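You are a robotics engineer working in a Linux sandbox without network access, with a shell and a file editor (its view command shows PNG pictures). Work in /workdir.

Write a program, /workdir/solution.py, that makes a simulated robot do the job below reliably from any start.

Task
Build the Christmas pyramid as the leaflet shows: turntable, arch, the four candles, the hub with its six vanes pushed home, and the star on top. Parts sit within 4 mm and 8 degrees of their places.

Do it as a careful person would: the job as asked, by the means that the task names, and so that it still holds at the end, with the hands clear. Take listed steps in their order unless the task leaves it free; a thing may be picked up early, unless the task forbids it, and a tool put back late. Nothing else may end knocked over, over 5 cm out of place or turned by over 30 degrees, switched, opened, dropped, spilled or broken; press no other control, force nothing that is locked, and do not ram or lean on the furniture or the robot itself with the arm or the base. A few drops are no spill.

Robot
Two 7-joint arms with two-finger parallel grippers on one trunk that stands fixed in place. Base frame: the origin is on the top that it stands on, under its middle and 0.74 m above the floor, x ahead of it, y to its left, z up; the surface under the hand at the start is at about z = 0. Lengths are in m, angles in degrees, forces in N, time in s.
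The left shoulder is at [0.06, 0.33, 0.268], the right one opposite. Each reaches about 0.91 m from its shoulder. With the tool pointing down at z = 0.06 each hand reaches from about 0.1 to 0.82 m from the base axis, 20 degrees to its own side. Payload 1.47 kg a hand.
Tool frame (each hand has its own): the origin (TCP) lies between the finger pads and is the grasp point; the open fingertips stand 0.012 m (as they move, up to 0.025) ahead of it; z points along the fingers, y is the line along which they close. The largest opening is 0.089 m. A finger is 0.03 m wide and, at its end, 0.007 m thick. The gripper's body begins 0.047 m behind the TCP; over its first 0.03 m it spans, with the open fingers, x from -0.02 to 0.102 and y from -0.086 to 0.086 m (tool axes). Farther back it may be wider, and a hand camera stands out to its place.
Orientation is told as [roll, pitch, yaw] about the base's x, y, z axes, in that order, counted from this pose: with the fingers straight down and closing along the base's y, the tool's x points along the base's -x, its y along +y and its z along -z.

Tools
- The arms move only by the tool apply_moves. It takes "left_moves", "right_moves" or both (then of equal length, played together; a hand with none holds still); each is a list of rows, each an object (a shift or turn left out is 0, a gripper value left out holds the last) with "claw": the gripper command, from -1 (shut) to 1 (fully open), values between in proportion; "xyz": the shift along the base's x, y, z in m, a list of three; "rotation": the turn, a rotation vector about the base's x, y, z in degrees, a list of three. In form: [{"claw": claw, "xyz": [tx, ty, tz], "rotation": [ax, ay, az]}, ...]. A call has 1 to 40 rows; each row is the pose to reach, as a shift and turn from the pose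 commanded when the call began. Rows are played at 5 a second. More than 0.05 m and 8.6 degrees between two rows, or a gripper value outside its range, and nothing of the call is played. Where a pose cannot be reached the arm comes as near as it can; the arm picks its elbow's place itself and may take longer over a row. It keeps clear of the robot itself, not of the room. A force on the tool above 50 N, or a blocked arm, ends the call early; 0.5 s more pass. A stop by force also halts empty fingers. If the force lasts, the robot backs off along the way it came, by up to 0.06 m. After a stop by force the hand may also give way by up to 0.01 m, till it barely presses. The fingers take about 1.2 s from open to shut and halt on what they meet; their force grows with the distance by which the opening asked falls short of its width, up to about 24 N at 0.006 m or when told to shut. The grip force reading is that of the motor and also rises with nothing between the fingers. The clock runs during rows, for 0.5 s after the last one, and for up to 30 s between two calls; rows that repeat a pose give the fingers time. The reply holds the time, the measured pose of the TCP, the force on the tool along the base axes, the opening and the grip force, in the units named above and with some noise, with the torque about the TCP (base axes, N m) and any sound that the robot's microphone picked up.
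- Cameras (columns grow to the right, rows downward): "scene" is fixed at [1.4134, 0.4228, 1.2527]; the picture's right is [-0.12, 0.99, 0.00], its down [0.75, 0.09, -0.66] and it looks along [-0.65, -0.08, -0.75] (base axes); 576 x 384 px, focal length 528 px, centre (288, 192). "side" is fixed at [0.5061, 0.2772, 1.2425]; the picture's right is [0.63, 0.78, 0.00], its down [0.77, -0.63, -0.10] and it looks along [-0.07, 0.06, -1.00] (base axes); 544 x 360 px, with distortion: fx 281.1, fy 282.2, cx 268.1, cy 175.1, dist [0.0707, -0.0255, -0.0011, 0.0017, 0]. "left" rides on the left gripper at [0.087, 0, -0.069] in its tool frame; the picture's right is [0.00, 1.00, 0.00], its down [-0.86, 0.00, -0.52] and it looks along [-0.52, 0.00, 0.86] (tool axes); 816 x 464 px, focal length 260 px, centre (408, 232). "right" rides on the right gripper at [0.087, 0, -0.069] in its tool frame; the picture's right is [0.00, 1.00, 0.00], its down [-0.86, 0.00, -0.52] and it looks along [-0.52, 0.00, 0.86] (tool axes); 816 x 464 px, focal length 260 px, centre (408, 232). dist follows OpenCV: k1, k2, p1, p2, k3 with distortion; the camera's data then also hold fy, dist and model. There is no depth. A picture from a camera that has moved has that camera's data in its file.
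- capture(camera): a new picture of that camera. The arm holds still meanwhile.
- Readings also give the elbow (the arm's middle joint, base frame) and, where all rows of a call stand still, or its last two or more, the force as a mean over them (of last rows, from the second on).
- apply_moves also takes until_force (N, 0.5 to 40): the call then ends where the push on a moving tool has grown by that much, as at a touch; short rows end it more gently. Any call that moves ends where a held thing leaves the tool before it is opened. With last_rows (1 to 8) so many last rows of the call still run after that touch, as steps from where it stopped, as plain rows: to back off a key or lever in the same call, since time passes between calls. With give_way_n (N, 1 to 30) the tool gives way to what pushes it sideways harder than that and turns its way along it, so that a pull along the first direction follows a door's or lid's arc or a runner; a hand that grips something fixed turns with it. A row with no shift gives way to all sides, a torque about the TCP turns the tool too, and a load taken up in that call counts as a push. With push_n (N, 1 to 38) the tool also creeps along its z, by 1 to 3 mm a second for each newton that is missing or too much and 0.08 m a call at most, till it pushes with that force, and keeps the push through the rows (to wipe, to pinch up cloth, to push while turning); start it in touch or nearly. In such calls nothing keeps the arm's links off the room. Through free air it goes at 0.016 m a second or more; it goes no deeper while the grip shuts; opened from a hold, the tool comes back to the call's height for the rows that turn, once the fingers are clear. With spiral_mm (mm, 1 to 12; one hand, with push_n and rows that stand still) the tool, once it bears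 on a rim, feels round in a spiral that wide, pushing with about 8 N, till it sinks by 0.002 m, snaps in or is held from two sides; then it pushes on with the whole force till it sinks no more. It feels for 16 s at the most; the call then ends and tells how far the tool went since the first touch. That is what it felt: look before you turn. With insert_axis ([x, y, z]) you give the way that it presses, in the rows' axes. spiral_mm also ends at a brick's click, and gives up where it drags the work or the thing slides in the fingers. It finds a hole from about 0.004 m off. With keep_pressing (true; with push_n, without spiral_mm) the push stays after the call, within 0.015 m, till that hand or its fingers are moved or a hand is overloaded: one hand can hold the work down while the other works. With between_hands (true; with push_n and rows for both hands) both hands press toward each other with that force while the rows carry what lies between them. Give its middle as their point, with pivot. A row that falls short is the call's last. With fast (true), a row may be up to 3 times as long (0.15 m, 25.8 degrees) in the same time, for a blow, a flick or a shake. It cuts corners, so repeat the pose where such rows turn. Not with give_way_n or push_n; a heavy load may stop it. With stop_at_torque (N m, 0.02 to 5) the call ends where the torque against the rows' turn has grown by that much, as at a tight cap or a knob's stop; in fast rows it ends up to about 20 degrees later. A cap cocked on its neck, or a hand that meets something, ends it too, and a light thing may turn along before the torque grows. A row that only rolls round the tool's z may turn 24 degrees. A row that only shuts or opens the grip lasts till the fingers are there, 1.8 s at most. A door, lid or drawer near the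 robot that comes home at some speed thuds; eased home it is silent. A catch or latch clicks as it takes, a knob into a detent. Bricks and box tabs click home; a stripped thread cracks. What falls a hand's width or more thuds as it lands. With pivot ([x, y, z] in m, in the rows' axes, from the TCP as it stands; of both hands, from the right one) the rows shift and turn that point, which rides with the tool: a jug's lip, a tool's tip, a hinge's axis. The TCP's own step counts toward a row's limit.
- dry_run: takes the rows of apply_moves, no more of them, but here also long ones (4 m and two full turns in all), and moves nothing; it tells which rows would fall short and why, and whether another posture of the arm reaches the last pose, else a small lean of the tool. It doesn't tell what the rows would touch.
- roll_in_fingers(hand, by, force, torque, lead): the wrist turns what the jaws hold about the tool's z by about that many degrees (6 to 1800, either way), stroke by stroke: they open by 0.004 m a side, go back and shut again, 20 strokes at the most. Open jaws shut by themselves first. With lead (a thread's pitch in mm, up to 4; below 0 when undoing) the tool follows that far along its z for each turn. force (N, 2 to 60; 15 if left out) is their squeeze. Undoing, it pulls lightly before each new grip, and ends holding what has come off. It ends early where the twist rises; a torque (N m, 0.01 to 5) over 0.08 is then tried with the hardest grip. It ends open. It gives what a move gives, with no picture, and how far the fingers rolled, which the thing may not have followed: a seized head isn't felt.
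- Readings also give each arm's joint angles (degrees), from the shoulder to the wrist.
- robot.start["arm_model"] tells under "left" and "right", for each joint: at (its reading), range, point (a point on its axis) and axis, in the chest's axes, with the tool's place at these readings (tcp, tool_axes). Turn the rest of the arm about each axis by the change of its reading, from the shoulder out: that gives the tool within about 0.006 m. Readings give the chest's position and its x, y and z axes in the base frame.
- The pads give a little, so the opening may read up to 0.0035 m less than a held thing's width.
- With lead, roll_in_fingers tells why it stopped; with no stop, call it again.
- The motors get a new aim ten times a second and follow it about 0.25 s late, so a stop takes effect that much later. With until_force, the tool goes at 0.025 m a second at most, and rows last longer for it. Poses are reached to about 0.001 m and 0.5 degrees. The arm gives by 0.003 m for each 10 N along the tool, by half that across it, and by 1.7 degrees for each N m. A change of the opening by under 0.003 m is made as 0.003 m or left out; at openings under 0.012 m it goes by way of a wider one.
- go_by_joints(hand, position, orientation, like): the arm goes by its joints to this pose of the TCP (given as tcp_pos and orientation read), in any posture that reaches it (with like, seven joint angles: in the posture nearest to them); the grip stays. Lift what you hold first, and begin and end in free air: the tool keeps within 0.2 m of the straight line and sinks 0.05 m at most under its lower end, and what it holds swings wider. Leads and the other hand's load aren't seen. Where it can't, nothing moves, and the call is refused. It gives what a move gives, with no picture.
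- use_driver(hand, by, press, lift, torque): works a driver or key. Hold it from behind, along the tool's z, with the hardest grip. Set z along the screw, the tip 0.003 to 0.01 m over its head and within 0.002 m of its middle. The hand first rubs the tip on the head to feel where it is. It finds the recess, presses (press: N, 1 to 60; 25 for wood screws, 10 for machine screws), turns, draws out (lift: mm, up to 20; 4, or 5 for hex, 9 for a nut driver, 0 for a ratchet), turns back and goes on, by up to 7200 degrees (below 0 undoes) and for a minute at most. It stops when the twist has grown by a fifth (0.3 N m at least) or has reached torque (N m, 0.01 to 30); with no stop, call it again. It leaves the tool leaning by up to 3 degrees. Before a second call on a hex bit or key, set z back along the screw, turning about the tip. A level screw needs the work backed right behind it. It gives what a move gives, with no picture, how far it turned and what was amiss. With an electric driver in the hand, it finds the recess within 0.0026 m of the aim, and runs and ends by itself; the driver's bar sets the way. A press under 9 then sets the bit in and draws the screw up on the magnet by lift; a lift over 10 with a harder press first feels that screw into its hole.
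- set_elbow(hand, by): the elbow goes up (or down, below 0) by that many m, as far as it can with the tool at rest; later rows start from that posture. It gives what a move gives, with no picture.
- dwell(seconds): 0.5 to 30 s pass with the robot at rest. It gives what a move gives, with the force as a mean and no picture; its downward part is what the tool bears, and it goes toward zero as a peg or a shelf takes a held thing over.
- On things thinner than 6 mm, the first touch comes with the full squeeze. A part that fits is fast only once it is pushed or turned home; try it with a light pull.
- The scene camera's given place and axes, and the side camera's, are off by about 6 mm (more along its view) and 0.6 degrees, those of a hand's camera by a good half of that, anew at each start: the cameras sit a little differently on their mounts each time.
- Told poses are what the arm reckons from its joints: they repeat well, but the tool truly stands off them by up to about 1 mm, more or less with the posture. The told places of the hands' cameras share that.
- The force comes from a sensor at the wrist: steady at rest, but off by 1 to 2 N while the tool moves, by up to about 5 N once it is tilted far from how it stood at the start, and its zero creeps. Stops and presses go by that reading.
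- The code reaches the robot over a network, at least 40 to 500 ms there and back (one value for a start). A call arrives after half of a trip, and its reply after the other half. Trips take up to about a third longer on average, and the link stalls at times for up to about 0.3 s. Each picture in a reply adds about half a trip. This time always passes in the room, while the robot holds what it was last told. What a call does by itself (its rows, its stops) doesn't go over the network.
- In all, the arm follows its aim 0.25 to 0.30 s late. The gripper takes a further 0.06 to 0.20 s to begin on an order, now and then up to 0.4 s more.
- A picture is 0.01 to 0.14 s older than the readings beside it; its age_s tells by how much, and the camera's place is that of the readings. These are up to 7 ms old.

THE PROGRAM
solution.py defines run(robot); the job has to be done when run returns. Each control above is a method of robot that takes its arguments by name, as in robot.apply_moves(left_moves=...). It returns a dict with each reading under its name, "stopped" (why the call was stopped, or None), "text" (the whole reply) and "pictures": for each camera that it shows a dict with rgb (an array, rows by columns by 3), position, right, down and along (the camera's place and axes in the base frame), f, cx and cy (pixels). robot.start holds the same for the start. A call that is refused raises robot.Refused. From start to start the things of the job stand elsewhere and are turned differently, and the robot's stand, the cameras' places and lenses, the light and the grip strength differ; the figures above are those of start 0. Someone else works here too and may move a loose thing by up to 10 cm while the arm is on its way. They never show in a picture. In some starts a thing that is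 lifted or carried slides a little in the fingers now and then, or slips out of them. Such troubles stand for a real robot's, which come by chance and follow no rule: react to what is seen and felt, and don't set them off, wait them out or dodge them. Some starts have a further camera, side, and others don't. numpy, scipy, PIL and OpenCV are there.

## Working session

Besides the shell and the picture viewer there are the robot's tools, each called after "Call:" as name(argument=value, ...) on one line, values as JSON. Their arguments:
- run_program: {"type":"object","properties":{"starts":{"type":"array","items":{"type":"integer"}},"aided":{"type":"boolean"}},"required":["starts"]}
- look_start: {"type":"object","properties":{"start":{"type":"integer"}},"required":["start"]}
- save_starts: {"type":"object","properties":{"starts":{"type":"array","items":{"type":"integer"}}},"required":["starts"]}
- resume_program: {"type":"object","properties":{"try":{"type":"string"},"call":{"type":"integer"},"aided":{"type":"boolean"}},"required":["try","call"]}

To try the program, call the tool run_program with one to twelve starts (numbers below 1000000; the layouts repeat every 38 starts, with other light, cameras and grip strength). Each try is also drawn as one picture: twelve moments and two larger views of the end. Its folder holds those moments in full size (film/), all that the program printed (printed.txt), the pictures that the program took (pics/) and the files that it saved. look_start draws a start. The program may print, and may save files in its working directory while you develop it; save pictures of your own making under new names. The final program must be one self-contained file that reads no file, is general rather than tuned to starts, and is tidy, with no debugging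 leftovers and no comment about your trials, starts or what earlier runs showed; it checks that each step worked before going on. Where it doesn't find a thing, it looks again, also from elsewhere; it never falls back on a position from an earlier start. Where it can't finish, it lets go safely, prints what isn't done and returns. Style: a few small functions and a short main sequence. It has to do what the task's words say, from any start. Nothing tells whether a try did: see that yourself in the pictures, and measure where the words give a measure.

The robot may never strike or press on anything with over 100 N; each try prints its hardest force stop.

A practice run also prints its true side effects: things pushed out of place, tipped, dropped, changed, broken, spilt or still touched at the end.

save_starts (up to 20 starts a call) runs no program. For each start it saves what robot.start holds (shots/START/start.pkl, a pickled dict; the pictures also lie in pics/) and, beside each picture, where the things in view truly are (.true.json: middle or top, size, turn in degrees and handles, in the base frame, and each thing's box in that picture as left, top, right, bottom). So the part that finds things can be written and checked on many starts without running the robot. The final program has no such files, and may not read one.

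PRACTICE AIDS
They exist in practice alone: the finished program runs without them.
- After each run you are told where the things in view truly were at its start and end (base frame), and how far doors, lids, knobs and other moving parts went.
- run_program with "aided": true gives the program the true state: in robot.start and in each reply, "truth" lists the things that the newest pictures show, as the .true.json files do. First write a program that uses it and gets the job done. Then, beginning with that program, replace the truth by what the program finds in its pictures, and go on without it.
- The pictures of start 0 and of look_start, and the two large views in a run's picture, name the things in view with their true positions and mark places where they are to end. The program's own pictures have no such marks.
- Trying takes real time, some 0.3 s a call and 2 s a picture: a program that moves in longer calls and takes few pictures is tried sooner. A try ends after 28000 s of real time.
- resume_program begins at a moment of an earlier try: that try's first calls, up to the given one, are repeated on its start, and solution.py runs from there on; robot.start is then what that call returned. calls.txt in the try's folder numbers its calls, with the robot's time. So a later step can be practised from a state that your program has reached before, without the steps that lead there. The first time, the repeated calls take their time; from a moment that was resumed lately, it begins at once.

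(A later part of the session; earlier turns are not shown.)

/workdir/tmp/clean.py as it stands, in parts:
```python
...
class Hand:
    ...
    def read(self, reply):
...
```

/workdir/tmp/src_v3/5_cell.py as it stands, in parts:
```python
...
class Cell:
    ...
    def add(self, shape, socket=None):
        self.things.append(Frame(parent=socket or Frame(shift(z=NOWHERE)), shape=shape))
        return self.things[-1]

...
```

```bash
cd /workdir; cat src/3_sight.py
```

```text
# ---------------------------------------------------------------- sight

DOWN = turn(y=180)
CAMERA = shift(86.8, 0, -69.8) @ turn(y=-31.13) @ turn(z=90)
TABLE_HUE = (-0.28, 0, -0.23)
LEVELS, LOW = (0, 12, 20), 50  # a fallen part lies flat at one of the levels, or askew on what is low


def looking(target, distance, heading, dip):
    """The tool pose whose camera sees the target from that distance, heading and dip."""
    camera = shift(*target) @ turn(z=heading) @ turn(y=90 + dip) @ turn(z=90) @ shift(z=-distance)
    return camera @ inv(CAMERA)


class View:
    """One picture of a hand camera, and the parts of the robot that stood in its way."""

    def __init__(self, picture, mount=CAMERA, gains=1, robot_parts=()):
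        told = pose_of_axes(np.multiply(picture["position"], 1000), [picture[k] for k in ("right", "down", "along")])
        self.picture, self.tool, self.mount, self.gains = picture, told @ inv(CAMERA), mount, gains
        self.camera = Frame(self.tool @ mount)
        self.robot_parts = [Frame(part.pose, shape=part.shape) for part in robot_parts]
        self.f, self.centre = picture["f"], np.array([picture["cx"], picture["cy"]]) - 0.5
        self.size = np.array(np.shape(picture["rgb"])[1::-1])

    @property
    def rgb(self):
        return (np.float32(self.picture["rgb"]) * np.float32(self.gains / 255)).clip(0, 1)

    def lab(self):
        return cv2.cvtColor(self.rgb, cv2.COLOR_RGB2Lab)

    def grain(self):
        """The direction of the edge at each pixel, as a vector at twice its angle."""
        across, down = (cv2.Sobel(self.lab, -1, *order) / 8 for order in ((1, 0), (0, 1)))
        grain = np.dstack([(across ** 2 - down ** 2).sum(2), 2 * (across * down).sum(2)])
        return grain / (norm(grain, axis=2, keepdims=True) + 6)

    def soft_grain(self):
        return softened(self.grain)

    def project(self, points):
        local = apply(inv(self.camera.pose), points)
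        return self.f * local[..., :2] / np.maximum(local[..., 2:], 1) + self.centre


def softened(grain):
    return cv2.GaussianBlur(grain, (0, 0), 1.2)


def sample(image, pixels):
    pixels = np.asarray(pixels, np.float32).clip(-9, 9999)
    return cv2.remap(image, pixels[..., 0], pixels[..., 1], cv2.INTER_LINEAR)


def pixels_and_normals(view, T, points, directions):
    pixels = view.project(apply(T, points))
    return pixels, unit(view.project(apply(T, points + directions)) - pixels)[..., ::-1] * (1, -1)


def outline(view, thing, scene):
    """Points on the thing's visible edges, in its own frame, and the edges' normals in the picture."""
    T, eye = thing.pose, view.camera.pose[:3, 3]
    points, directions = thing.shape.contour(apply(inv(T), [eye])[0], lambda p: view.project(apply(T, p)), 2.5)
    pixels, normals = pixels_and_normals(view, T, points, directions)
    seen = ((pixels > 4) & (pixels < view.size - 5)).all(1)
    for other in [*scene, *view.robot_parts]:
        seen[seen] = other is thing or ~other.hides(eye, apply(T, points[seen]))
    return points[seen], normals[seen]


def outlines(views, things, scene):
    found = [(view, thing, *outline(view, thing, scene)) for view in views for thing in things]
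    return [item for item in found if len(item[2]) > 3]


def agreement(grain, pixels, normals):
    """How clearly the picture has an edge of the expected direction at each pixel, from -1 to 1."""
    x, y, found = normals[..., 0], normals[..., 1], sample(grain, pixels)
    return found[..., 0] * (x * x - y * y) + found[..., 1] * 2 * x * y


def evidence(views, things, scene):
    """The agreement of the pictures with each visible point of the things' outlines."""
    return np.hstack([0, *(agreement(view.grain, view.project(apply(thing.pose, points))[None], normals)[0]
                           for view, thing, points, normals in outlines(views, things, scene))])


def support(views, things, scene):
    """How well the pictures bear out the things' poses; small if too little of them is in view."""
    scores = evidence(views, things, scene)
    return scores.sum() / max(25, len(scores))


def scan(views, things, scene, frame, spans, step=1.5):
    """Moves the frame to the best of a grid of poses: spans gives x, y, z and the turns about them."""
    edges = outlines(views, things, scene)
    if not edges:
        return 0
    T = frame.pose
    lever = max(norm(apply(inv(T) @ thing.pose, points), axis=1).mean() for _, thing, points, _ in edges)
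    steps = [step] * 3 + [np.degrees(step / lever)] * 3
    grid = np.array(list(itertools.product(*(np.linspace(-s, s, 2 * int(np.ceil(s / d)) + 1)
                                             for s, d in zip(spans, steps)))))
    moves, score = pose(grid[:, :3], grid[:, 3:]), 0
    for view, thing, points, normals in edges:
        every = 1 + len(points) // 120
        moved = T @ (inv(moves) if frame is view.camera else moves) @ inv(T) @ thing.pose
        match = lambda T: agreement(view.soft_grain, view.project(apply(T, points[::every])), normals[::every]).sum(1)
        score = score + every * in_batches(match, moved)
    frame.local = frame.local @ moves[np.argmax(score)]
    return score.max() / max(25, sum(len(edge[2]) for edge in edges))


def nearest_edges(view, pixels, normals, reach):
    """The distance along each normal to the picture's nearest clear edge, and a weight for it."""
    steps = np.arange(-reach - 1.5, reach + 1.51, 0.5)
    lines = pixels[:, None] + steps[:, None] * normals[:, None]
    profile = sum(sample(view.lab, lines + k * normals[:, None, ::-1] * (1, -1)) for k in (-1, 0, 1)) / 3
    slope = norm(profile[:, 4:] + profile[:, 3:-1] - profile[:, 1:-3] - profile[:, :-4], axis=2) / 3
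    before, peak, after, steps = slope[:, :-2], slope[:, 1:-1], slope[:, 2:], steps[3:-3]
    merit = ((peak >= before) & (peak > after)) * np.sqrt(peak) * np.exp(-(steps / reach) ** 2)
    best = np.arange(len(pixels)), merit.argmax(1)
    offset = steps[best[1]] + (before - after)[best] / 4 / np.minimum((before - 2 * peak + after)[best], -1e-6)
    return offset, (merit[best] > 0) * np.clip((peak[best] - 1) / 4, 0, 1)


def edge_equations(view, thing, points, normals, frames, reach):
    """How the frames' shifts and turns move each outline point across its edge, and how far off it is."""
    world, camera = apply(thing.pose, points), view.camera.pose
    local = apply(inv(camera), world)
    slope = np.c_[normals, -(normals * local[:, :2]).sum(1) / local[:, 2]] * view.f / local[:, 2:] @ camera[:3, :3].T
    columns = []
    for frame in frames:
        T, sign = frame.pose, thing.rides_on(frame) - view.camera.rides_on(frame)
        columns += [sign * slope @ T[:3, :3], sign * np.radians(np.cross(world - T[:3, 3], slope)) @ T[:3, :3]]
    return np.hstack(columns), *nearest_edges(view, view.project(world), normals, reach)


def fit(views, things, scene, freedom, reaches=(4, 3, 2, 1.5, 1.5)):
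    """Fits the things' outlines to the pictures. freedom: {frame: spread of its six coordinates}."""
    spread, total = np.concatenate(list(freedom.values())), 0
    for i, reach in enumerate(reaches):
        if i % 2 == 0:
            edges = outlines(views, things, scene)
        if not edges:
            return
        J, offset, weight = map(np.concatenate, zip(*(edge_equations(*edge, freedom, reach) for edge in edges)))
        J, step = J * spread, np.zeros(len(spread))
        for _ in range(5):
            w = weight / (1 + ((J @ step - offset) / (0.3 * reach)) ** 2)
            step = np.linalg.solve(J.T * w @ J + np.eye(len(spread)), J.T @ (w * offset) - total)
        total = total + step
        for frame, move in zip(freedom, (step * spread).reshape(-1, 6)):
            frame.local = frame.local @ pose(move[:3], move[3:])


def levels(rgb):
    return np.log(cv2.GaussianBlur(rgb, (0, 0), 0.7) + 0.05).transpose(2, 0, 1)


def white_balance(views):
    """The gains that give the table top, the greenest large area in the views, its proper hue."""
    r, g, b = np.hstack([levels(view.rgb) for view in views])
    table = r - g < np.percentile(r - g, 10)
    return np.exp([hue - np.median((level - g)[table]) for hue, level in zip(TABLE_HUE, (r, g, b))])


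def tint(rgb, colour):
    """How surely each pixel has the colour, from 0 to 1."""
    r, g, b = levels(rgb)
    red = r - g - np.maximum(g - b, 0) - 0.2
    pale = np.min([r - b - 0.1, r - g + 0.06, -red], 0)
    lead = {"red": red, "pale": pale, "wood": np.minimum(pale, r - b - 0.25),
            "white": np.min([0.25 - np.abs(r - b), r - g + 0.1, g + 1.4], 0),
            "green": np.minimum(g - r - 0.08, g - b), "fir": np.minimum(g - r - 0.2, g - (r + b) / 2 - 0.35)}[colour]
    return np.clip(lead / 0.08 + 0.5, 0, 1)


def tops_in(view, scene):
    """An image in which each solid of the scene is painted as the height of its top."""
    tops, things = np.full(view.size[::-1], -9, np.float32), scene + view.robot_parts
    solids = [apply(thing.pose, solid.reshape(-1, 3)) for thing in things for solid in thing.shape.solids]
    for corners in sorted(solids, key=lambda corners: corners[:, 2].max()):
        if corners[:, 2].max() > 0:
            hull = cv2.convexHull(view.project(corners).clip(-9999, 9999).astype(np.int32))
            cv2.fillConvexPoly(tops, hull, corners[:, 2].max())
    return cv2.dilate(tops, np.ones((3, 3)))


def colour_share(views, scene, colour, layer):
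    """The share of the views that show the colour at each place of a layer, leaving out what the scene may hide."""
    total = 0
    for view in views:
        shown = np.float32(tops_in(view, scene) < layer[0, 0, 2] - 1)
        total = total + sample(np.dstack([tint(view.rgb, colour) * shown, shown]), view.project(layer))
    return total[..., 0] / (total[..., 1] + 0.7)


def layers(xs, ys, heights):
    z, x, y = np.meshgrid(heights, xs, ys, indexing="ij", copy=False)
    return np.stack([x, y, z], -1, dtype=np.float32)


def table_outline(views):
    """The corners of the green table top."""
    places = layers(np.arange(-100, 1000, 8), np.arange(-600, 1100, 8), [0])[0]
    green = colour_share(views, [], "green", places) > 0.5
    return cv2.convexHull(places[binary_opening(green, iterations=2), :2].astype(np.float32))[:, 0]


def inset(table, places):
    """How far each place lies inside the table's outline."""
    inward = unit(np.roll(table, -1, 0) - table)[:, ::-1] * (-1, 1)
    depths = (np.asarray(places)[..., :2] @ normal - corner @ normal for corner, normal in zip(table, inward))
    return functools.reduce(np.minimum, depths)


def guesses(views, scene, table, shape, rest):
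    """Likely places on the table for a shape that rests so: where its colour fills it and ends beside it."""
    period, colours = LOOKS[shape]
    step, heights = np.clip(shape.radius / 30, 2, 6), np.add(list(colours), rest[2, 3])
    places = layers(*(np.arange(c.min() - shape.radius, c.max() + shape.radius, step) for c in table.T), heights)
    across = step * np.arange(-(shape.radius // step) - 5, shape.radius // step + 6)
    probes = layers(across, across, heights)
    share = np.float32([colour_share(views, scene, colour, layer) for colour, layer in zip(colours.values(), places)])
    stride = int(np.ceil(np.radians(period / 12) * shape.radius / step / 3))
    yaws = np.arange(0, period, period / 12 / stride)
    scores = np.zeros((len(yaws), *share.shape[1:]), np.float32)
    for score, yaw in zip(scores, yaws):
        gap = shape.distance(apply(inv(turn(z=yaw) @ rest), probes.reshape(-1, 3))).reshape(probes.shape[:3]) / step
        inside, beside = (m / m.sum((1, 2), keepdims=True).clip(1) for m in (gap < 0.3, (gap > 1.5) & (gap < 4.5)))
        for layer, kernel in zip(share, inside - beside):
            score += cv2.filter2D(layer, -1, kernel, borderType=cv2.BORDER_CONSTANT) / len(share)
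    best = scores.max(0) * (inset(table, places[0]) > -shape.radius ** 2 / 500)
    peaks = np.argwhere((best == maximum_filter(best, 9)) & (best > max(0.1, 0.7 * best.max())))
    return [shift(*places[0, i, j, :2]) @ turn(z=yaws[k])
            for i, j in sorted(peaks, key=lambda peak: -best[tuple(peak)])[:4]
            for k in range(scores[:, i, j].argmax() % stride, len(yaws), stride) if scores[k, i, j] > 0.85 * best[i, j]]


def on_table(view, table):
    """Which pixels look at the table rather than past it."""
    pixels = (np.dstack(np.indices(view.size)).transpose(1, 0, 2) - view.centre) / view.f
    eye, rays = view.camera.pose[:3, 3], np.insert(pixels, 2, 1, 2) @ view.camera.pose[:3, :3].T
    return inset(table, eye - rays * eye[2] / rays[..., 2:]) > 6


def unexplained(view, scene):
    """The view without the edges that the scene accounts for."""
    kept = np.ones(view.size[::-1], np.uint8)
    for _, thing, points, _ in outlines([view], scene, scene):
        for pixel in view.project(apply(thing.pose, points)).round().astype(int):
            cv2.circle(kept, pixel, 2, 0, -1)
    view, grain = copy.copy(view), view.grain * kept[..., None]
    view.grain, view.soft_grain = grain, softened(grain)
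    return view


def hinted(view, scene, table, shape):
    """The view of only where a part may have fallen. Its hints speak for or against the shape's colour."""
    view, free = copy.copy(view), on_table(view, table) & (tops_in(view, scene) <= LOW)
    alike = tops_in(view, [thing for thing in scene if (thing.shape in RED) == (shape in RED)]) > 0
    view.soft_grain = view.soft_grain * free[..., None]
    view.hints = np.float32(free * (np.where(alike, 1.25, 2) * tint(view.rgb, "red" if shape in RED else "pale") - 1))
    return view


def votes(views, points):
    return sum(sample(view.hints, view.project(points)) for view in views)


def likeness(views, shape, poses):
    """How well the shape's colour and edges show at each pose, less a cost for sinking in or hovering."""
    lowest = apply(poses, shape.points[::1 + len(shape.points) // 60])[..., 2].min(1)
    score = 0.5 * votes(views, apply(poses, shape.inner)).mean(1) - 0.05 * np.abs(lowest - lowest.clip(-2, LOW))
    for view in views:
        side = (apply(inv(poses), view.camera.pose[None, :3, 3])[:, 0] @ AROUND.T).argmax(1)
        score += agreement(view.soft_grain, *pixels_and_normals(view, poses, *shape.contours[:, side])).mean(1)
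    return score


def distinct(poses, size):
    """The first of the poses in each cell of a grid over places and turns."""
    return poses[np.sort(one_per_cell(np.c_[poses[:, :3, 3], 30 * poses[:, :3, 2], 15 * abs(poses[:, :3, 1])], size))]


def fallen_guesses(views, scene, table, shape):
    """Likely poses of a fallen part: random ones where its colour shows, bred to fit the views ever better."""
    views = [hinted(view, scene, table, shape) for view in views]
    grid = layers(*(np.arange(c.min(), c.max(), 5) for c in table.T), np.arange(3, 2 * shape.radius + 20, 8))
    odds = np.ravel([votes(views, layer).clip(0) ** 2 + 1e-6 for layer in grid])
    poses = []
    for anchor in shape.inner:
        places = RANDOM.choice(grid.reshape(-1, 3), 30000, p=odds / odds.sum())
        drawn = pose(places, Rotation.random(len(places), RANDOM).as_rotvec(degrees=True)) @ shift(*-anchor)
        filled = in_batches(lambda poses: votes(views, apply(poses, shape.inner)).mean(1), drawn)
        poses += list(drawn[filled.argsort()[-2000:]])
    poses, centre = np.array(poses), shift(*shape.centre)
    for spread in np.geomspace(6, 0.7, 16):
        ranking = np.argsort(-in_batches(functools.partial(likeness, views, shape), poses))
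        best = distinct(poses[ranking] @ centre, 10)[:int(300 * spread)]
        moves = 0.4 * spread * RANDOM.standard_t(2, (8 * len(best), 6))
        varied = best.repeat(8, 0) @ pose(moves[:, :3], moves[:, 3:] * 120 / shape.radius)
        poses = np.vstack([best, varied]) @ inv(centre)
    return distinct(best, 16)[:8] @ inv(centre)


def rested(T, shape):
    """The pose with the lowest face of the shape's hull set flat on the table."""
    faces, centre = ConvexHull(apply(T, shape.points)).equations[:, :3], shift(*apply(T, [shape.centre])[0])
    T = centre @ turn(*np.degrees(np.cross(UP, faces[faces[:, 2].argmin()]))) @ inv(centre) @ T
    return shift(z=-apply(T, shape.points)[:, 2].min()) @ T
```

```bash
cd /workdir; cp tmp/clean.py solution.py; python - <<'E'
import ast,re,collections
s=open('solution.py').read(); t=ast.parse(s)
names=collections.Counter(re.findall(r'[A-Za-z_][A-Za-z_0-9]*',s))
defs=set()
for n in ast.walk(t):
    if isinstance(n,(ast.FunctionDef,ast.ClassDef)): defs.add(n.name)
    elif isinstance(n,(ast.Import,ast.ImportFrom)): defs|={(a.asname or a.name) for a in n.names}
    elif isinstance(n,ast.Name) and isinstance(n.ctx,ast.Store): defs.add(n.id)
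    elif isinstance(n,ast.Attribute) and isinstance(n.ctx,ast.Store): defs.add(n.attr)
print('unused:',[d for d in defs if names[d]<2])
for f in ast.walk(t):
    if isinstance(f,ast.FunctionDef):
        st={n.id for n in ast.walk(f) if isinstance(n,ast.Name) and isinstance(n.ctx,ast.Store)}|{a.arg for a in f.args.args}
        ld={n.id for n in ast.walk(f) if isinstance(n,ast.Name) and isinstance(n.ctx,ast.Load)}
        u=st-ld-{'_','self'}
        if u: print(f.name,u)
E
grep -nE "DEV|truth|open\(|pickle|report\(" solution.py; wc -l solution.py; python -m py_compile solution.py && echo ok; cp solution.py tmp/final_v1.py; cp -r src tmp/src_v11
```

```text
unused: []
guesses {'score'}
1632 solution.py
ok
```

Call:
run_program(starts=[2045,2037,2026,2031,2042,2017,2019,2022,2027,2035])

```text
start 2045: the program ran to its end; ended at 866 s after 455 calls; force stops 0; side effects: none; picture: runs/043_start2045/film.png
truly, at the start (base frame, m): pyramid turntable middle [0.207, -0.007, 0.11], turned 53.0 degrees; pyramid arch middle [0.188, 0.104, 0.094], turned 53.0 degrees; pyramid hub middle [0.437, 0.013, 0.019], turned 47.0 degrees; pyramid star middle [0.189, 0.322, 0.026], turned 60.0 degrees; pyramid vane middle [0.63, 0.223, 0.055], turned -52.0 degrees; pyramid vane middle [0.678, 0.26, 0.055], turned -52.0 degrees; pyramid vane middle [0.725, 0.297, 0.055], turned -52.0 degrees; pyramid vane middle [0.6, 0.263, 0.055], turned -52.0 degrees; pyramid vane middle [0.647, 0.3, 0.055], turned -52.0 degrees; pyramid vane middle [0.694, 0.337, 0.055], turned -52.0 degrees; pyramid candle middle [0.522, 0.44, 0.049], turned 63.0 degrees; pyramid candle middle [0.541, 0.477, 0.049], turned 63.0 degrees; pyramid candle middle [0.56, 0.515, 0.049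], turned 63.0 degrees; pyramid candle middle [0.578, 0.553, 0.049], turned 63.0 degrees; leaflet middle [0.369, 0.578, 0.133], turned 48.0 degrees; candle block middle [0.55, 0.496, 0.012], turned 63.0 degrees
truly, at the end (base frame, m): pyramid turntable middle [0.4, 0.236, 0.12], turned 113.0 degrees; pyramid arch middle [0.4, 0.236, 0.102], turned 45.0 degrees; pyramid hub middle [0.4, 0.236, 0.217], turned 13.0 degrees; pyramid star middle [0.4, 0.236, 0.25], turned -168.0 degrees; pyramid vane middle [0.455, 0.248, 0.212], turned 12.0 degrees; pyramid vane middle [0.437, 0.195, 0.212], turned -48.0 degrees; pyramid vane middle [0.382, 0.183, 0.212], turned -108.0 degrees; pyramid vane middle [0.345, 0.225, 0.212], turned -168.0 degrees; pyramid vane middle [0.362, 0.278, 0.212], turned 132.0 degrees; pyramid vane middle [0.417, 0.29, 0.212], turned 72.0 degrees; pyramid candle middle [0.318, 0.237, 0.057], turned 75.0 degrees; pyramid candle middle [0.399, 0.318, 0.057], turned 166.0 degrees; pyramid candle middle [0.4, 0.155, 0.057], turned -15.0 degrees; pyramid candle middle [0.481, 0.237, 0.057], turned -15.0 degrees; leaflet middle [0.369, 0.578, 0.133], turned 48.0 degrees; candle block middle [0.55, 0.496, 0.012], turned 64.0 degrees
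Trying again, as the star had to be moved into the open.
The pyramid is built.

start 2037: the program ran to its end; ended at 854 s after 433 calls; force stops 0; side effects: none; picture: runs/043_start2037/film.png
truly, at the start (base frame, m): pyramid turntable middle [0.123, 0.189, 0.098], turned 58.0 degrees; pyramid arch middle [0.141, 0.071, 0.094], turned 45.0 degrees; pyramid hub middle [0.392, -0.016, 0.019], turned 22.0 degrees; pyramid star middle [0.29, 0.005, 0.026], turned -144.0 degrees; pyramid vane middle [0.612, 0.213, 0.055], turned -54.0 degrees; pyramid vane middle [0.66, 0.248, 0.055], turned -54.0 degrees; pyramid vane middle [0.709, 0.283, 0.055], turned -54.0 degrees; pyramid vane middle [0.582, 0.253, 0.055], turned -54.0 degrees; pyramid vane middle [0.631, 0.288, 0.055], turned -54.0 degrees; pyramid vane middle [0.679, 0.324, 0.055], turned -54.0 degrees; pyramid candle middle [0.529, 0.379, 0.049], turned 44.0 degrees; pyramid candle middle [0.559, 0.409, 0.049], turned 44.0 degrees; pyramid candle middle [0.589, 0.438, 0.049], turned 44.0 degrees; pyramid candle middle [0.619, 0.468, 0.049], turned 44.0 degrees; leaflet middle [0.367, 0.516, 0.133], turned 46.0 degrees; pyramid base middle [0.364, 0.201, 0.019], turned 45.0 degrees
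truly, at the end (base frame, m): pyramid turntable middle [0.364, 0.201, 0.12], turned 167.0 degrees; pyramid arch middle [0.364, 0.201, 0.102], turned 45.0 degrees; pyramid hub middle [0.364, 0.201, 0.217], turned 0.0 degrees; pyramid star middle [0.365, 0.201, 0.25], turned -120.0 degrees; pyramid vane middle [0.393, 0.25, 0.212], turned 60.0 degrees; pyramid vane middle [0.336, 0.25, 0.212], turned 120.0 degrees; pyramid vane middle [0.308, 0.201, 0.212], turned 180.0 degrees; pyramid vane middle [0.336, 0.152, 0.212], turned -120.0 degrees; pyramid vane middle [0.393, 0.152, 0.212], turned -60.0 degrees; pyramid vane middle [0.421, 0.201, 0.212], turned 0.0 degrees; pyramid candle middle [0.283, 0.202, 0.057], turned 45.0 degrees; pyramid candle middle [0.365, 0.282, 0.057], turned 165.0 degrees; pyramid candle middle [0.365, 0.121, 0.057], turned -15.0 degrees; pyramid candle middle [0.445, 0.202, 0.057], turned -15.0 degrees; leaflet middle [0.367, 0.516, 0.133], turned 46.0 degrees
The pyramid is built.

start 2026: the program ran to its end; ended at 765 s after 427 calls; force stops 0; side effects: none; picture: runs/043_start2026/film.png
truly, at the start (base frame, m): pyramid turntable middle [0.251, 0.068, 0.11], turned -108.0 degrees; pyramid arch middle [0.153, 0.086, 0.094], turned 54.0 degrees; pyramid hub middle [0.464, 0.053, 0.019], turned 28.0 degrees; pyramid star middle [0.127, 0.158, 0.026], turned 136.0 degrees; pyramid vane middle [0.67, 0.253, 0.055], turned -19.0 degrees; pyramid vane middle [0.689, 0.31, 0.055], turned -19.0 degrees; pyramid vane middle [0.708, 0.366, 0.055], turned -19.0 degrees; pyramid vane middle [0.622, 0.269, 0.055], turned -19.0 degrees; pyramid vane middle [0.642, 0.326, 0.055], turned -19.0 degrees; pyramid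 vane middle [0.661, 0.383, 0.055], turned -19.0 degrees; pyramid candle middle [0.545, 0.413, 0.049], turned 58.0 degrees; pyramid candle middle [0.567, 0.448, 0.049], turned 58.0 degrees; pyramid candle middle [0.59, 0.484, 0.049], turned 58.0 degrees; pyramid candle middle [0.612, 0.519, 0.049], turned 58.0 degrees; leaflet middle [0.369, 0.653, 0.133], turned 61.0 degrees; pyramid base middle [0.4, 0.237, 0.019], turned 45.0 degrees
truly, at the end (base frame, m): pyramid turntable middle [0.399, 0.236, 0.12], turned -101.0 degrees; pyramid arch middle [0.399, 0.236, 0.102], turned 45.0 degrees; pyramid hub middle [0.399, 0.237, 0.217], turned -38.0 degrees; pyramid star middle [0.4, 0.237, 0.25], turned 21.0 degrees; pyramid vane middle [0.452, 0.257, 0.212], turned 21.0 degrees; pyramid vane middle [0.443, 0.202, 0.212], turned -39.0 degrees; pyramid vane middle [0.391, 0.181, 0.212], turned -99.0 degrees; pyramid vane middle [0.347, 0.216, 0.212], turned -159.0 degrees; pyramid vane middle [0.355, 0.272, 0.212], turned 141.0 degrees; pyramid vane middle [0.408, 0.292, 0.212], turned 81.0 degrees; pyramid candle middle [0.4, 0.318, 0.057], turned 105.0 degrees; pyramid candle middle [0.4, 0.156, 0.057], turned -75.0 degrees; pyramid candle middle [0.481, 0.237, 0.057], turned -15.0 degrees; pyramid candle middle [0.319, 0.237, 0.057], turned 165.0 degrees; leaflet middle [0.369, 0.653, 0.133], turned 61.0 degrees
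The pyramid is built.

start 2031: the program ran to its end; ended at 974 s after 516 calls; force stops 0; side effects: none; picture: runs/043_start2031/film.png
truly, at the start (base frame, m): pyramid turntable middle [0.206, -0.132, 0.098], turned -64.0 degrees; pyramid arch middle [0.153, 0.147, 0.094], turned 30.0 degrees; pyramid hub middle [0.377, 0.047, 0.019], turned 42.0 degrees; pyramid star middle [0.499, 0.135, 0.026], turned -134.0 degrees; pyramid vane middle [0.684, 0.293, 0.055], turned -20.0 degrees; pyramid vane middle [0.704, 0.35, 0.055], turned -20.0 degrees; pyramid vane middle [0.724, 0.406, 0.055], turned -20.0 degrees; pyramid vane middle [0.637, 0.31, 0.055], turned -20.0 degrees; pyramid vane middle [0.657, 0.366, 0.055], turned -20.0 degrees; pyramid vane middle [0.677, 0.423, 0.055], turned -20.0 degrees; pyramid candle middle [0.496, 0.424, 0.049], turned 31.0 degrees; pyramid candle middle [0.532, 0.445, 0.049], turned 31.0 degrees; pyramid candle middle [0.568, 0.466, 0.049], turned 31.0 degrees; pyramid candle middle [0.604, 0.488, 0.049], turned 31.0 degrees; candle block middle [0.55, 0.456, 0.012], turned 31.0 degrees; leaflet middle [0.558, 0.699, 0.133], turned 46.0 degrees
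truly, at the end (base frame, m): pyramid turntable middle [0.399, 0.236, 0.12], turned -8.0 degrees; pyramid arch middle [0.4, 0.236, 0.102], turned 45.0 degrees; pyramid hub middle [0.399, 0.236, 0.217], turned 55.0 degrees; pyramid star middle [0.399, 0.236, 0.25], turned -125.0 degrees; pyramid vane middle [0.432, 0.282, 0.212], turned 55.0 degrees; pyramid vane middle [0.376, 0.287, 0.212], turned 115.0 degrees; pyramid vane middle [0.343, 0.241, 0.212], turned 175.0 degrees; pyramid vane middle [0.367, 0.19, 0.212], turned -125.0 degrees; pyramid vane middle [0.423, 0.185, 0.212], turned -65.0 degrees; pyramid vane middle [0.455, 0.231, 0.212], turned -5.0 degrees; pyramid candle middle [0.48, 0.236, 0.057], turned 104.0 degrees; pyramid candle middle [0.4, 0.156, 0.057], turned -15.0 degrees; pyramid candle middle [0.4, 0.318, 0.057], turned 135.0 degrees; pyramid candle middle [0.318, 0.237, 0.057], turned 45.0 degrees; leaflet middle [0.558, 0.699, 0.133], turned 46.0 degrees
Trying again, as the vane does not go in.
The pyramid is built.

start 2042: the program ran to its end; ended at 892 s after 427 calls; force stops 0; side effects: none; picture: runs/043_start2042/film.png
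truly, at the start (base frame, m): pyramid turntable middle [0.289, -0.118, 0.098], turned 140.0 degrees; pyramid arch middle [0.133, 0.198, 0.094], turned 47.0 degrees; pyramid hub middle [0.259, 0.081, 0.019], turned 56.0 degrees; pyramid star middle [0.509, 0.137, 0.026], turned 55.0 degrees; pyramid vane middle [0.592, 0.284, 0.055], turned -67.0 degrees; pyramid vane middle [0.647, 0.307, 0.055], turned -67.0 degrees; pyramid vane middle [0.702, 0.33, 0.055], turned -67.0 degrees; pyramid vane middle [0.572, 0.33, 0.055], turned -67.0 degrees; pyramid vane middle [0.628, 0.353, 0.055], turned -67.0 degrees; pyramid vane middle [0.683, 0.377, 0.055], turned -67.0 degrees; pyramid candle middle [0.445, 0.446, 0.049], turned 35.0 degrees; pyramid candle middle [0.479, 0.47, 0.049], turned 35.0 degrees; pyramid candle middle [0.514, 0.494, 0.049], turned 35.0 degrees; pyramid candle middle [0.548, 0.518, 0.049], turned 35.0 degrees; leaflet middle [0.357, 0.606, 0.133], turned 37.0 degrees; candle block middle [0.497, 0.482, 0.012], turned 35.0 degrees
truly, at the end (base frame, m): pyramid turntable middle [0.4, 0.236, 0.12], turned 177.0 degrees; pyramid arch middle [0.4, 0.236, 0.102], turned 45.0 degrees; pyramid hub middle [0.399, 0.236, 0.217], turned 11.0 degrees; pyramid star middle [0.4, 0.236, 0.25], turned 72.0 degrees; pyramid vane middle [0.418, 0.289, 0.212], turned 70.0 degrees; pyramid vane middle [0.363, 0.279, 0.212], turned 131.0 degrees; pyramid vane middle [0.344, 0.226, 0.212], turned -169.0 degrees; pyramid vane middle [0.381, 0.183, 0.212], turned -109.0 degrees; pyramid vane middle [0.436, 0.194, 0.212], turned -49.0 degrees; pyramid vane middle [0.455, 0.247, 0.212], turned 11.0 degrees; pyramid candle middle [0.481, 0.236, 0.057], turned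 105.0 degrees; pyramid candle middle [0.399, 0.156, 0.057], turned -15.0 degrees; pyramid candle middle [0.399, 0.318, 0.057], turned 165.0 degrees; pyramid candle middle [0.319, 0.237, 0.057], turned 15.0 degrees; leaflet middle [0.357, 0.606, 0.133], turned 37.0 degrees; candle block middle [0.497, 0.482, 0.012], turned 35.0 degrees
The pyramid is built.

start 2017: the program ran to its end; ended at 837 s after 439 calls; force stops 0; side effects: none; picture: runs/043_start2017/film.png
truly, at the start (base frame, m): pyramid turntable middle [0.196, 0.11, 0.11], turned 130.0 degrees; pyramid arch middle [0.13, 0.174, 0.094], turned 61.0 degrees; pyramid hub middle [0.262, 0.019, 0.019], turned 56.0 degrees; pyramid star middle [0.346, -0.002, 0.026], turned -101.0 degrees; pyramid vane middle [0.669, 0.252, 0.055], turned -32.0 degrees; pyramid vane middle [0.7, 0.303, 0.055], turned -32.0 degrees; pyramid vane middle [0.732, 0.354, 0.055], turned -32.0 degrees; pyramid vane middle [0.626, 0.278, 0.055], turned -32.0 degrees; pyramid vane middle [0.658, 0.329, 0.055], turned -32.0 degrees; pyramid vane middle [0.689, 0.381, 0.055], turned -32.0 degrees; pyramid candle middle [0.517, 0.331, 0.049], turned 60.0 degrees; pyramid candle middle [0.538, 0.367, 0.049], turned 60.0 degrees; pyramid candle middle [0.559, 0.403, 0.049], turned 60.0 degrees; pyramid candle middle [0.58, 0.44, 0.049], turned 60.0 degrees; pyramid base middle [0.4, 0.237, 0.019], turned 45.0 degrees; leaflet middle [0.37, 0.644, 0.133], turned 26.0 degrees
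truly, at the end (base frame, m): pyramid turntable middle [0.399, 0.236, 0.12], turned 135.0 degrees; pyramid arch middle [0.399, 0.236, 0.102], turned -135.0 degrees; pyramid hub middle [0.399, 0.236, 0.217], turned 21.0 degrees; pyramid star middle [0.4, 0.236, 0.25], turned -98.0 degrees; pyramid vane middle [0.408, 0.292, 0.212], turned 81.0 degrees; pyramid vane middle [0.356, 0.272, 0.212], turned 141.0 degrees; pyramid vane middle [0.347, 0.216, 0.212], turned -159.0 degrees; pyramid vane middle [0.39, 0.181, 0.212], turned -99.0 degrees; pyramid vane middle [0.443, 0.201, 0.212], turned -39.0 degrees; pyramid vane middle [0.452, 0.256, 0.212], turned 21.0 degrees; pyramid candle middle [0.318, 0.237, 0.057], turned 76.0 degrees; pyramid candle middle [0.399, 0.318, 0.057], turned 166.0 degrees; pyramid candle middle [0.48, 0.237, 0.057], turned -15.0 degrees; pyramid candle middle [0.399, 0.156, 0.057], turned -75.0 degrees; leaflet middle [0.37, 0.644, 0.133], turned 26.0 degrees
The pyramid is built.

start 2019: the program ran to its end; ended at 882 s after 419 calls; force stops 0; side effects: none; picture: runs/043_start2019/film.png
truly, at the start (base frame, m): pyramid turntable middle [0.216, -0.133, 0.098], turned 81.0 degrees; pyramid arch middle [0.082, 0.164, 0.094], turned 65.0 degrees; pyramid hub middle [0.381, -0.014, 0.019], turned 63.0 degrees; pyramid star middle [0.285, 0.033, 0.026], turned 132.0 degrees; pyramid vane middle [0.592, 0.268, 0.055], turned -40.0 degrees; pyramid vane middle [0.631, 0.314, 0.055], turned -40.0 degrees; pyramid vane middle [0.669, 0.36, 0.055], turned -40.0 degrees; pyramid vane middle [0.554, 0.3, 0.055], turned -40.0 degrees; pyramid vane middle [0.592, 0.346, 0.055], turned -40.0 degrees; pyramid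 vane middle [0.631, 0.392, 0.055], turned -40.0 degrees; pyramid candle middle [0.489, 0.36, 0.049], turned 52.0 degrees; pyramid candle middle [0.515, 0.393, 0.049], turned 52.0 degrees; pyramid candle middle [0.541, 0.426, 0.049], turned 52.0 degrees; pyramid candle middle [0.567, 0.459, 0.049], turned 52.0 degrees; leaflet middle [0.562, 0.689, 0.133], turned 39.0 degrees; pyramid base middle [0.4, 0.237, 0.019], turned 45.0 degrees
truly, at the end (base frame, m): pyramid turntable middle [0.4, 0.236, 0.12], turned 136.0 degrees; pyramid arch middle [0.399, 0.236, 0.102], turned -135.0 degrees; pyramid hub middle [0.4, 0.236, 0.217], turned 61.0 degrees; pyramid star middle [0.4, 0.236, 0.25], turned -179.0 degrees; pyramid vane middle [0.427, 0.285, 0.212], turned 60.0 degrees; pyramid vane middle [0.371, 0.285, 0.212], turned 120.0 degrees; pyramid vane middle [0.343, 0.236, 0.212], turned -180.0 degrees; pyramid vane middle [0.372, 0.187, 0.212], turned -120.0 degrees; pyramid vane middle [0.428, 0.188, 0.212], turned -60.0 degrees; pyramid vane middle [0.456, 0.237, 0.212], turned 0.0 degrees; pyramid candle middle [0.318, 0.237, 0.057], turned 45.0 degrees; pyramid candle middle [0.399, 0.318, 0.057], turned 165.0 degrees; pyramid candle middle [0.48, 0.237, 0.057], turned -15.0 degrees; pyramid candle middle [0.4, 0.156, 0.057], turned -45.0 degrees; leaflet middle [0.562, 0.689, 0.133], turned 39.0 degrees; candle block middle [0.527, 0.41, 0.012], turned 52.0 degrees
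The pyramid is built.

start 2022: the program ran to its end; ended at 959 s after 455 calls; force stops 0; side effects: none; picture: runs/043_start2022/film.png
truly, at the start (base frame, m): pyramid turntable middle [0.169, -0.054, 0.098], turned 71.0 degrees; pyramid arch middle [0.164, 0.148, 0.094], turned 41.0 degrees; pyramid hub middle [0.324, 0.006, 0.019], turned 23.0 degrees; pyramid star middle [0.392, 0.064, 0.026], turned 124.0 degrees; pyramid vane middle [0.606, 0.328, 0.055], turned -50.0 degrees; pyramid vane middle [0.652, 0.366, 0.055], turned -50.0 degrees; pyramid vane middle [0.698, 0.405, 0.055], turned -50.0 degrees; pyramid vane middle [0.574, 0.366, 0.055], turned -50.0 degrees; pyramid vane middle [0.62, 0.405, 0.055], turned -50.0 degrees; pyramid vane middle [0.666, 0.443, 0.055], turned -50.0 degrees; pyramid candle middle [0.436, 0.435, 0.049], turned 46.0 degrees; pyramid candle middle [0.465, 0.465, 0.049], turned 46.0 degrees; pyramid candle middle [0.495, 0.495, 0.049], turned 46.0 degrees; pyramid candle middle [0.524, 0.526, 0.049], turned 46.0 degrees; leaflet middle [0.402, 0.662, 0.133], turned 45.0 degrees; candle block middle [0.48, 0.48, 0.012], turned 46.0 degrees
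truly, at the end (base frame, m): pyramid turntable middle [0.4, 0.236, 0.12], turned -9.0 degrees; pyramid arch middle [0.399, 0.236, 0.102], turned 45.0 degrees; pyramid hub middle [0.4, 0.236, 0.217], turned 22.0 degrees; pyramid star middle [0.4, 0.236, 0.25], turned 141.0 degrees; pyramid vane middle [0.409, 0.292, 0.212], turned 81.0 degrees; pyramid vane middle [0.356, 0.272, 0.212], turned 141.0 degrees; pyramid vane middle [0.347, 0.216, 0.212], turned -159.0 degrees; pyramid vane middle [0.391, 0.181, 0.212], turned -99.0 degrees; pyramid vane middle [0.444, 0.201, 0.212], turned -39.0 degrees; pyramid vane middle [0.454, 0.257, 0.211], turned 21.0 degrees; pyramid candle middle [0.4, 0.318, 0.057], turned 105.0 degrees; pyramid candle middle [0.4, 0.156, 0.057], turned -75.0 degrees; pyramid candle middle [0.481, 0.237, 0.057], turned -15.0 degrees; pyramid candle middle [0.319, 0.237, 0.057], turned -165.0 degrees; leaflet middle [0.402, 0.662, 0.133], turned 45.0 degrees; candle block middle [0.48, 0.48, 0.012], turned 46.0 degrees
Trying again, as the vane slipped out of the fingers.
The pyramid is built.

start 2027: the program ran to its end; ended at 734 s after 417 calls; force stops 0; side effects: none; picture: runs/043_start2027/film.png
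truly, at the start (base frame, m): pyramid turntable middle [0.233, -0.139, 0.098], turned 42.0 degrees; pyramid arch middle [0.16, 0.091, 0.094], turned 58.0 degrees; pyramid hub middle [0.381, -0.022, 0.019], turned 55.0 degrees; pyramid star middle [0.502, 0.13, 0.026], turned -119.0 degrees; pyramid vane middle [0.604, 0.282, 0.055], turned -37.0 degrees; pyramid vane middle [0.64, 0.33, 0.055], turned -37.0 degrees; pyramid vane middle [0.676, 0.378, 0.055], turned -37.0 degrees; pyramid vane middle [0.564, 0.312, 0.055], turned -37.0 degrees; pyramid vane middle [0.6, 0.36, 0.055], turned -37.0 degrees; pyramid vane middle [0.636, 0.408, 0.055], turned -37.0 degrees; pyramid candle middle [0.51, 0.465, 0.049], turned 24.0 degrees; pyramid candle middle [0.548, 0.482, 0.049], turned 24.0 degrees; pyramid candle middle [0.586, 0.5, 0.049], turned 24.0 degrees; pyramid candle middle [0.625, 0.517, 0.049], turned 24.0 degrees; leaflet middle [0.323, 0.59, 0.133], turned 61.0 degrees; candle block middle [0.567, 0.491, 0.012], turned 24.0 degrees
truly, at the end (base frame, m): pyramid turntable middle [0.4, 0.236, 0.12], turned 104.0 degrees; pyramid arch middle [0.399, 0.236, 0.102], turned 45.0 degrees; pyramid hub middle [0.399, 0.236, 0.217], turned 21.0 degrees; pyramid star middle [0.399, 0.236, 0.25], turned -100.0 degrees; pyramid vane middle [0.408, 0.292, 0.212], turned 81.0 degrees; pyramid vane middle [0.356, 0.272, 0.212], turned 140.0 degrees; pyramid vane middle [0.347, 0.216, 0.212], turned -160.0 degrees; pyramid vane middle [0.39, 0.181, 0.212], turned -100.0 degrees; pyramid vane middle [0.443, 0.201, 0.212], turned -40.0 degrees; pyramid vane middle [0.452, 0.256, 0.212], turned 20.0 degrees; pyramid candle middle [0.4, 0.155, 0.057], turned -75.0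 degrees; pyramid candle middle [0.481, 0.237, 0.057], turned -45.0 degrees; pyramid candle middle [0.399, 0.317, 0.057], turned 166.0 degrees; pyramid candle middle [0.318, 0.237, 0.057], turned 45.0 degrees; leaflet middle [0.323, 0.59, 0.133], turned 61.0 degrees
The pyramid is built.

start 2035: the program ran to its end; ended at 824 s after 434 calls; force stops 0; side effects: none; picture: runs/043_start2035/film.png
truly, at the start (base frame, m): pyramid turntable middle [0.221, 0.109, 0.11], turned -142.0 degrees; pyramid arch middle [0.155, 0.175, 0.094], turned 15.0 degrees; pyramid hub middle [0.332, 0.0, 0.019], turned 14.0 degrees; pyramid star middle [0.238, -0.073, 0.026], turned 117.0 degrees; pyramid vane middle [0.685, 0.296, 0.055], turned -31.0 degrees; pyramid vane middle [0.717, 0.347, 0.055], turned -31.0 degrees; pyramid vane middle [0.748, 0.399, 0.055], turned -31.0 degrees; pyramid vane middle [0.643, 0.322, 0.055], turned -31.0 degrees; pyramid vane middle [0.674, 0.373, 0.055], turned -31.0 degrees; pyramid vane middle [0.705, 0.425, 0.055], turned -31.0 degrees; pyramid candle middle [0.435, 0.414, 0.049], turned 70.0 degrees; pyramid candle middle [0.45, 0.454, 0.049], turned 70.0 degrees; pyramid candle middle [0.465, 0.493, 0.049], turned 70.0 degrees; pyramid candle middle [0.479, 0.532, 0.049], turned 70.0 degrees; leaflet middle [0.283, 0.652, 0.133], turned 38.0 degrees; candle block middle [0.457, 0.473, 0.012], turned 70.0 degrees
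truly, at the end (base frame, m): pyramid turntable middle [0.399, 0.236, 0.12], turned -127.0 degrees; pyramid arch middle [0.399, 0.236, 0.102], turned 45.0 degrees; pyramid hub middle [0.4, 0.236, 0.217], turned -38.0 degrees; pyramid star middle [0.4, 0.236, 0.25], turned 142.0 degrees; pyramid vane middle [0.408, 0.292, 0.212], turned 81.0 degrees; pyramid vane middle [0.356, 0.271, 0.212], turned 141.0 degrees; pyramid vane middle [0.347, 0.216, 0.212], turned -159.0 degrees; pyramid vane middle [0.391, 0.181, 0.212], turned -99.0 degrees; pyramid vane middle [0.444, 0.201, 0.211], turned -39.0 degrees; pyramid vane middle [0.452, 0.257, 0.212], turned 21.0 degrees; pyramid candle middle [0.48, 0.236, 0.057], turned 135.0 degrees; pyramid candle middle [0.399, 0.155, 0.057], turned -15.0 degrees; pyramid candle middle [0.399, 0.318, 0.057], turned 165.0 degrees; pyramid candle middle [0.318, 0.237, 0.057], turned 45.0 degrees; leaflet middle [0.283, 0.652, 0.133], turned 38.0 degrees; candle block middle [0.457, 0.473, 0.012], turned 70.0 degrees
The pyramid is built.
```

View /workdir/runs/043_start2022/film.png

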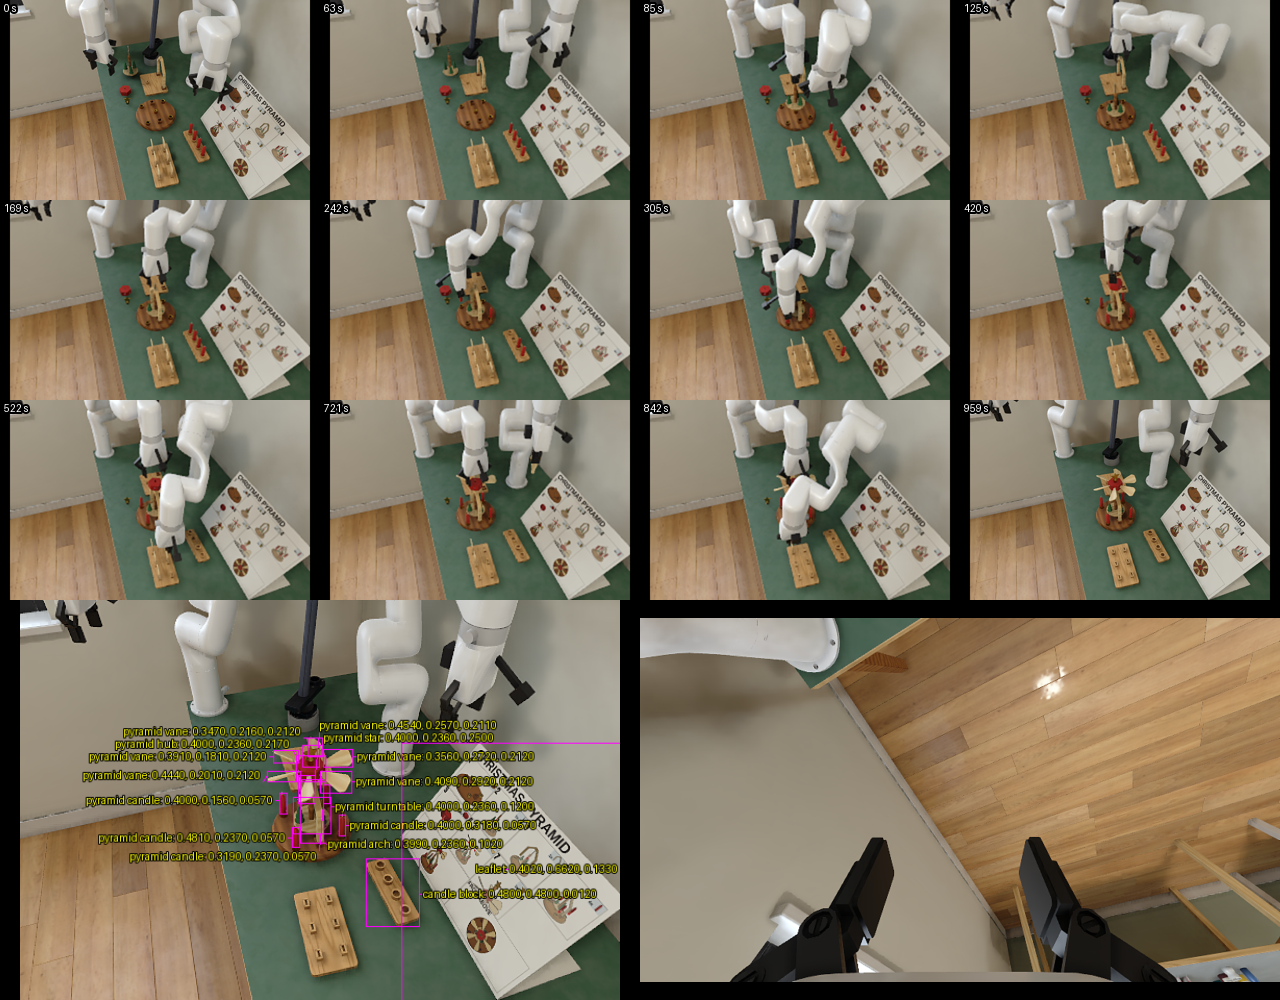

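View /workdir/runs/043_start2031/film.png

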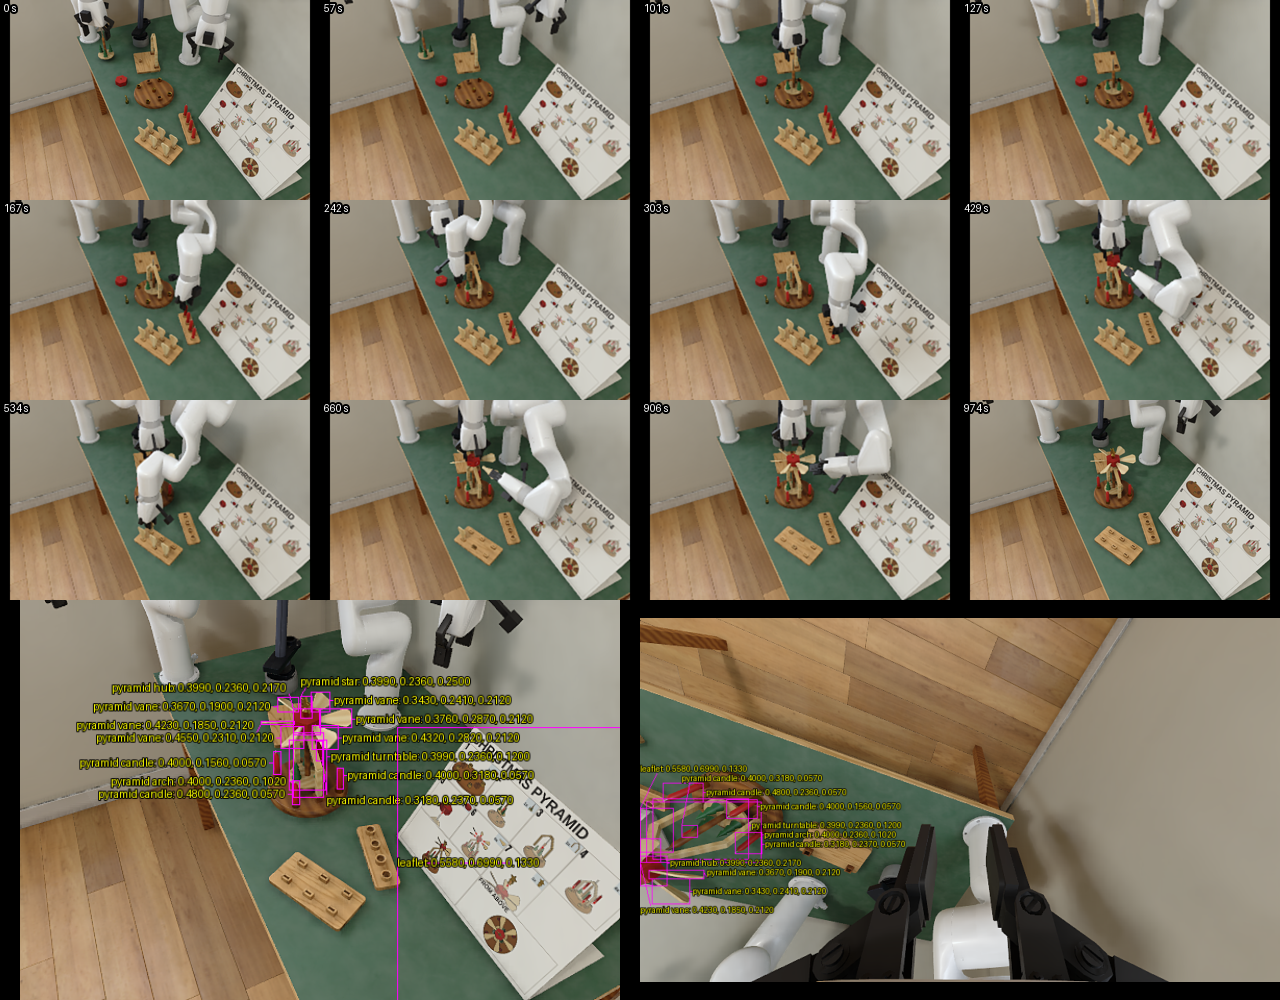

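```bash
cd /workdir; ls runs/043_start2031; head -5 runs/043_start2031/calls.txt | cut -c1-300; cat runs/043_start2031/printed.txt; grep -il "leant" runs/043_*/*.txt
```

```text
calls.txt
film
film.png
pics
printed.txt
solution.py
1 0.2 s capture
2 2.2 s go_by_joints
3 3.4 s go_by_joints
4 3.6 s capture
5 6.1 s go_by_joints
Trying again, as the vane does not go in.
The pyramid is built.
```

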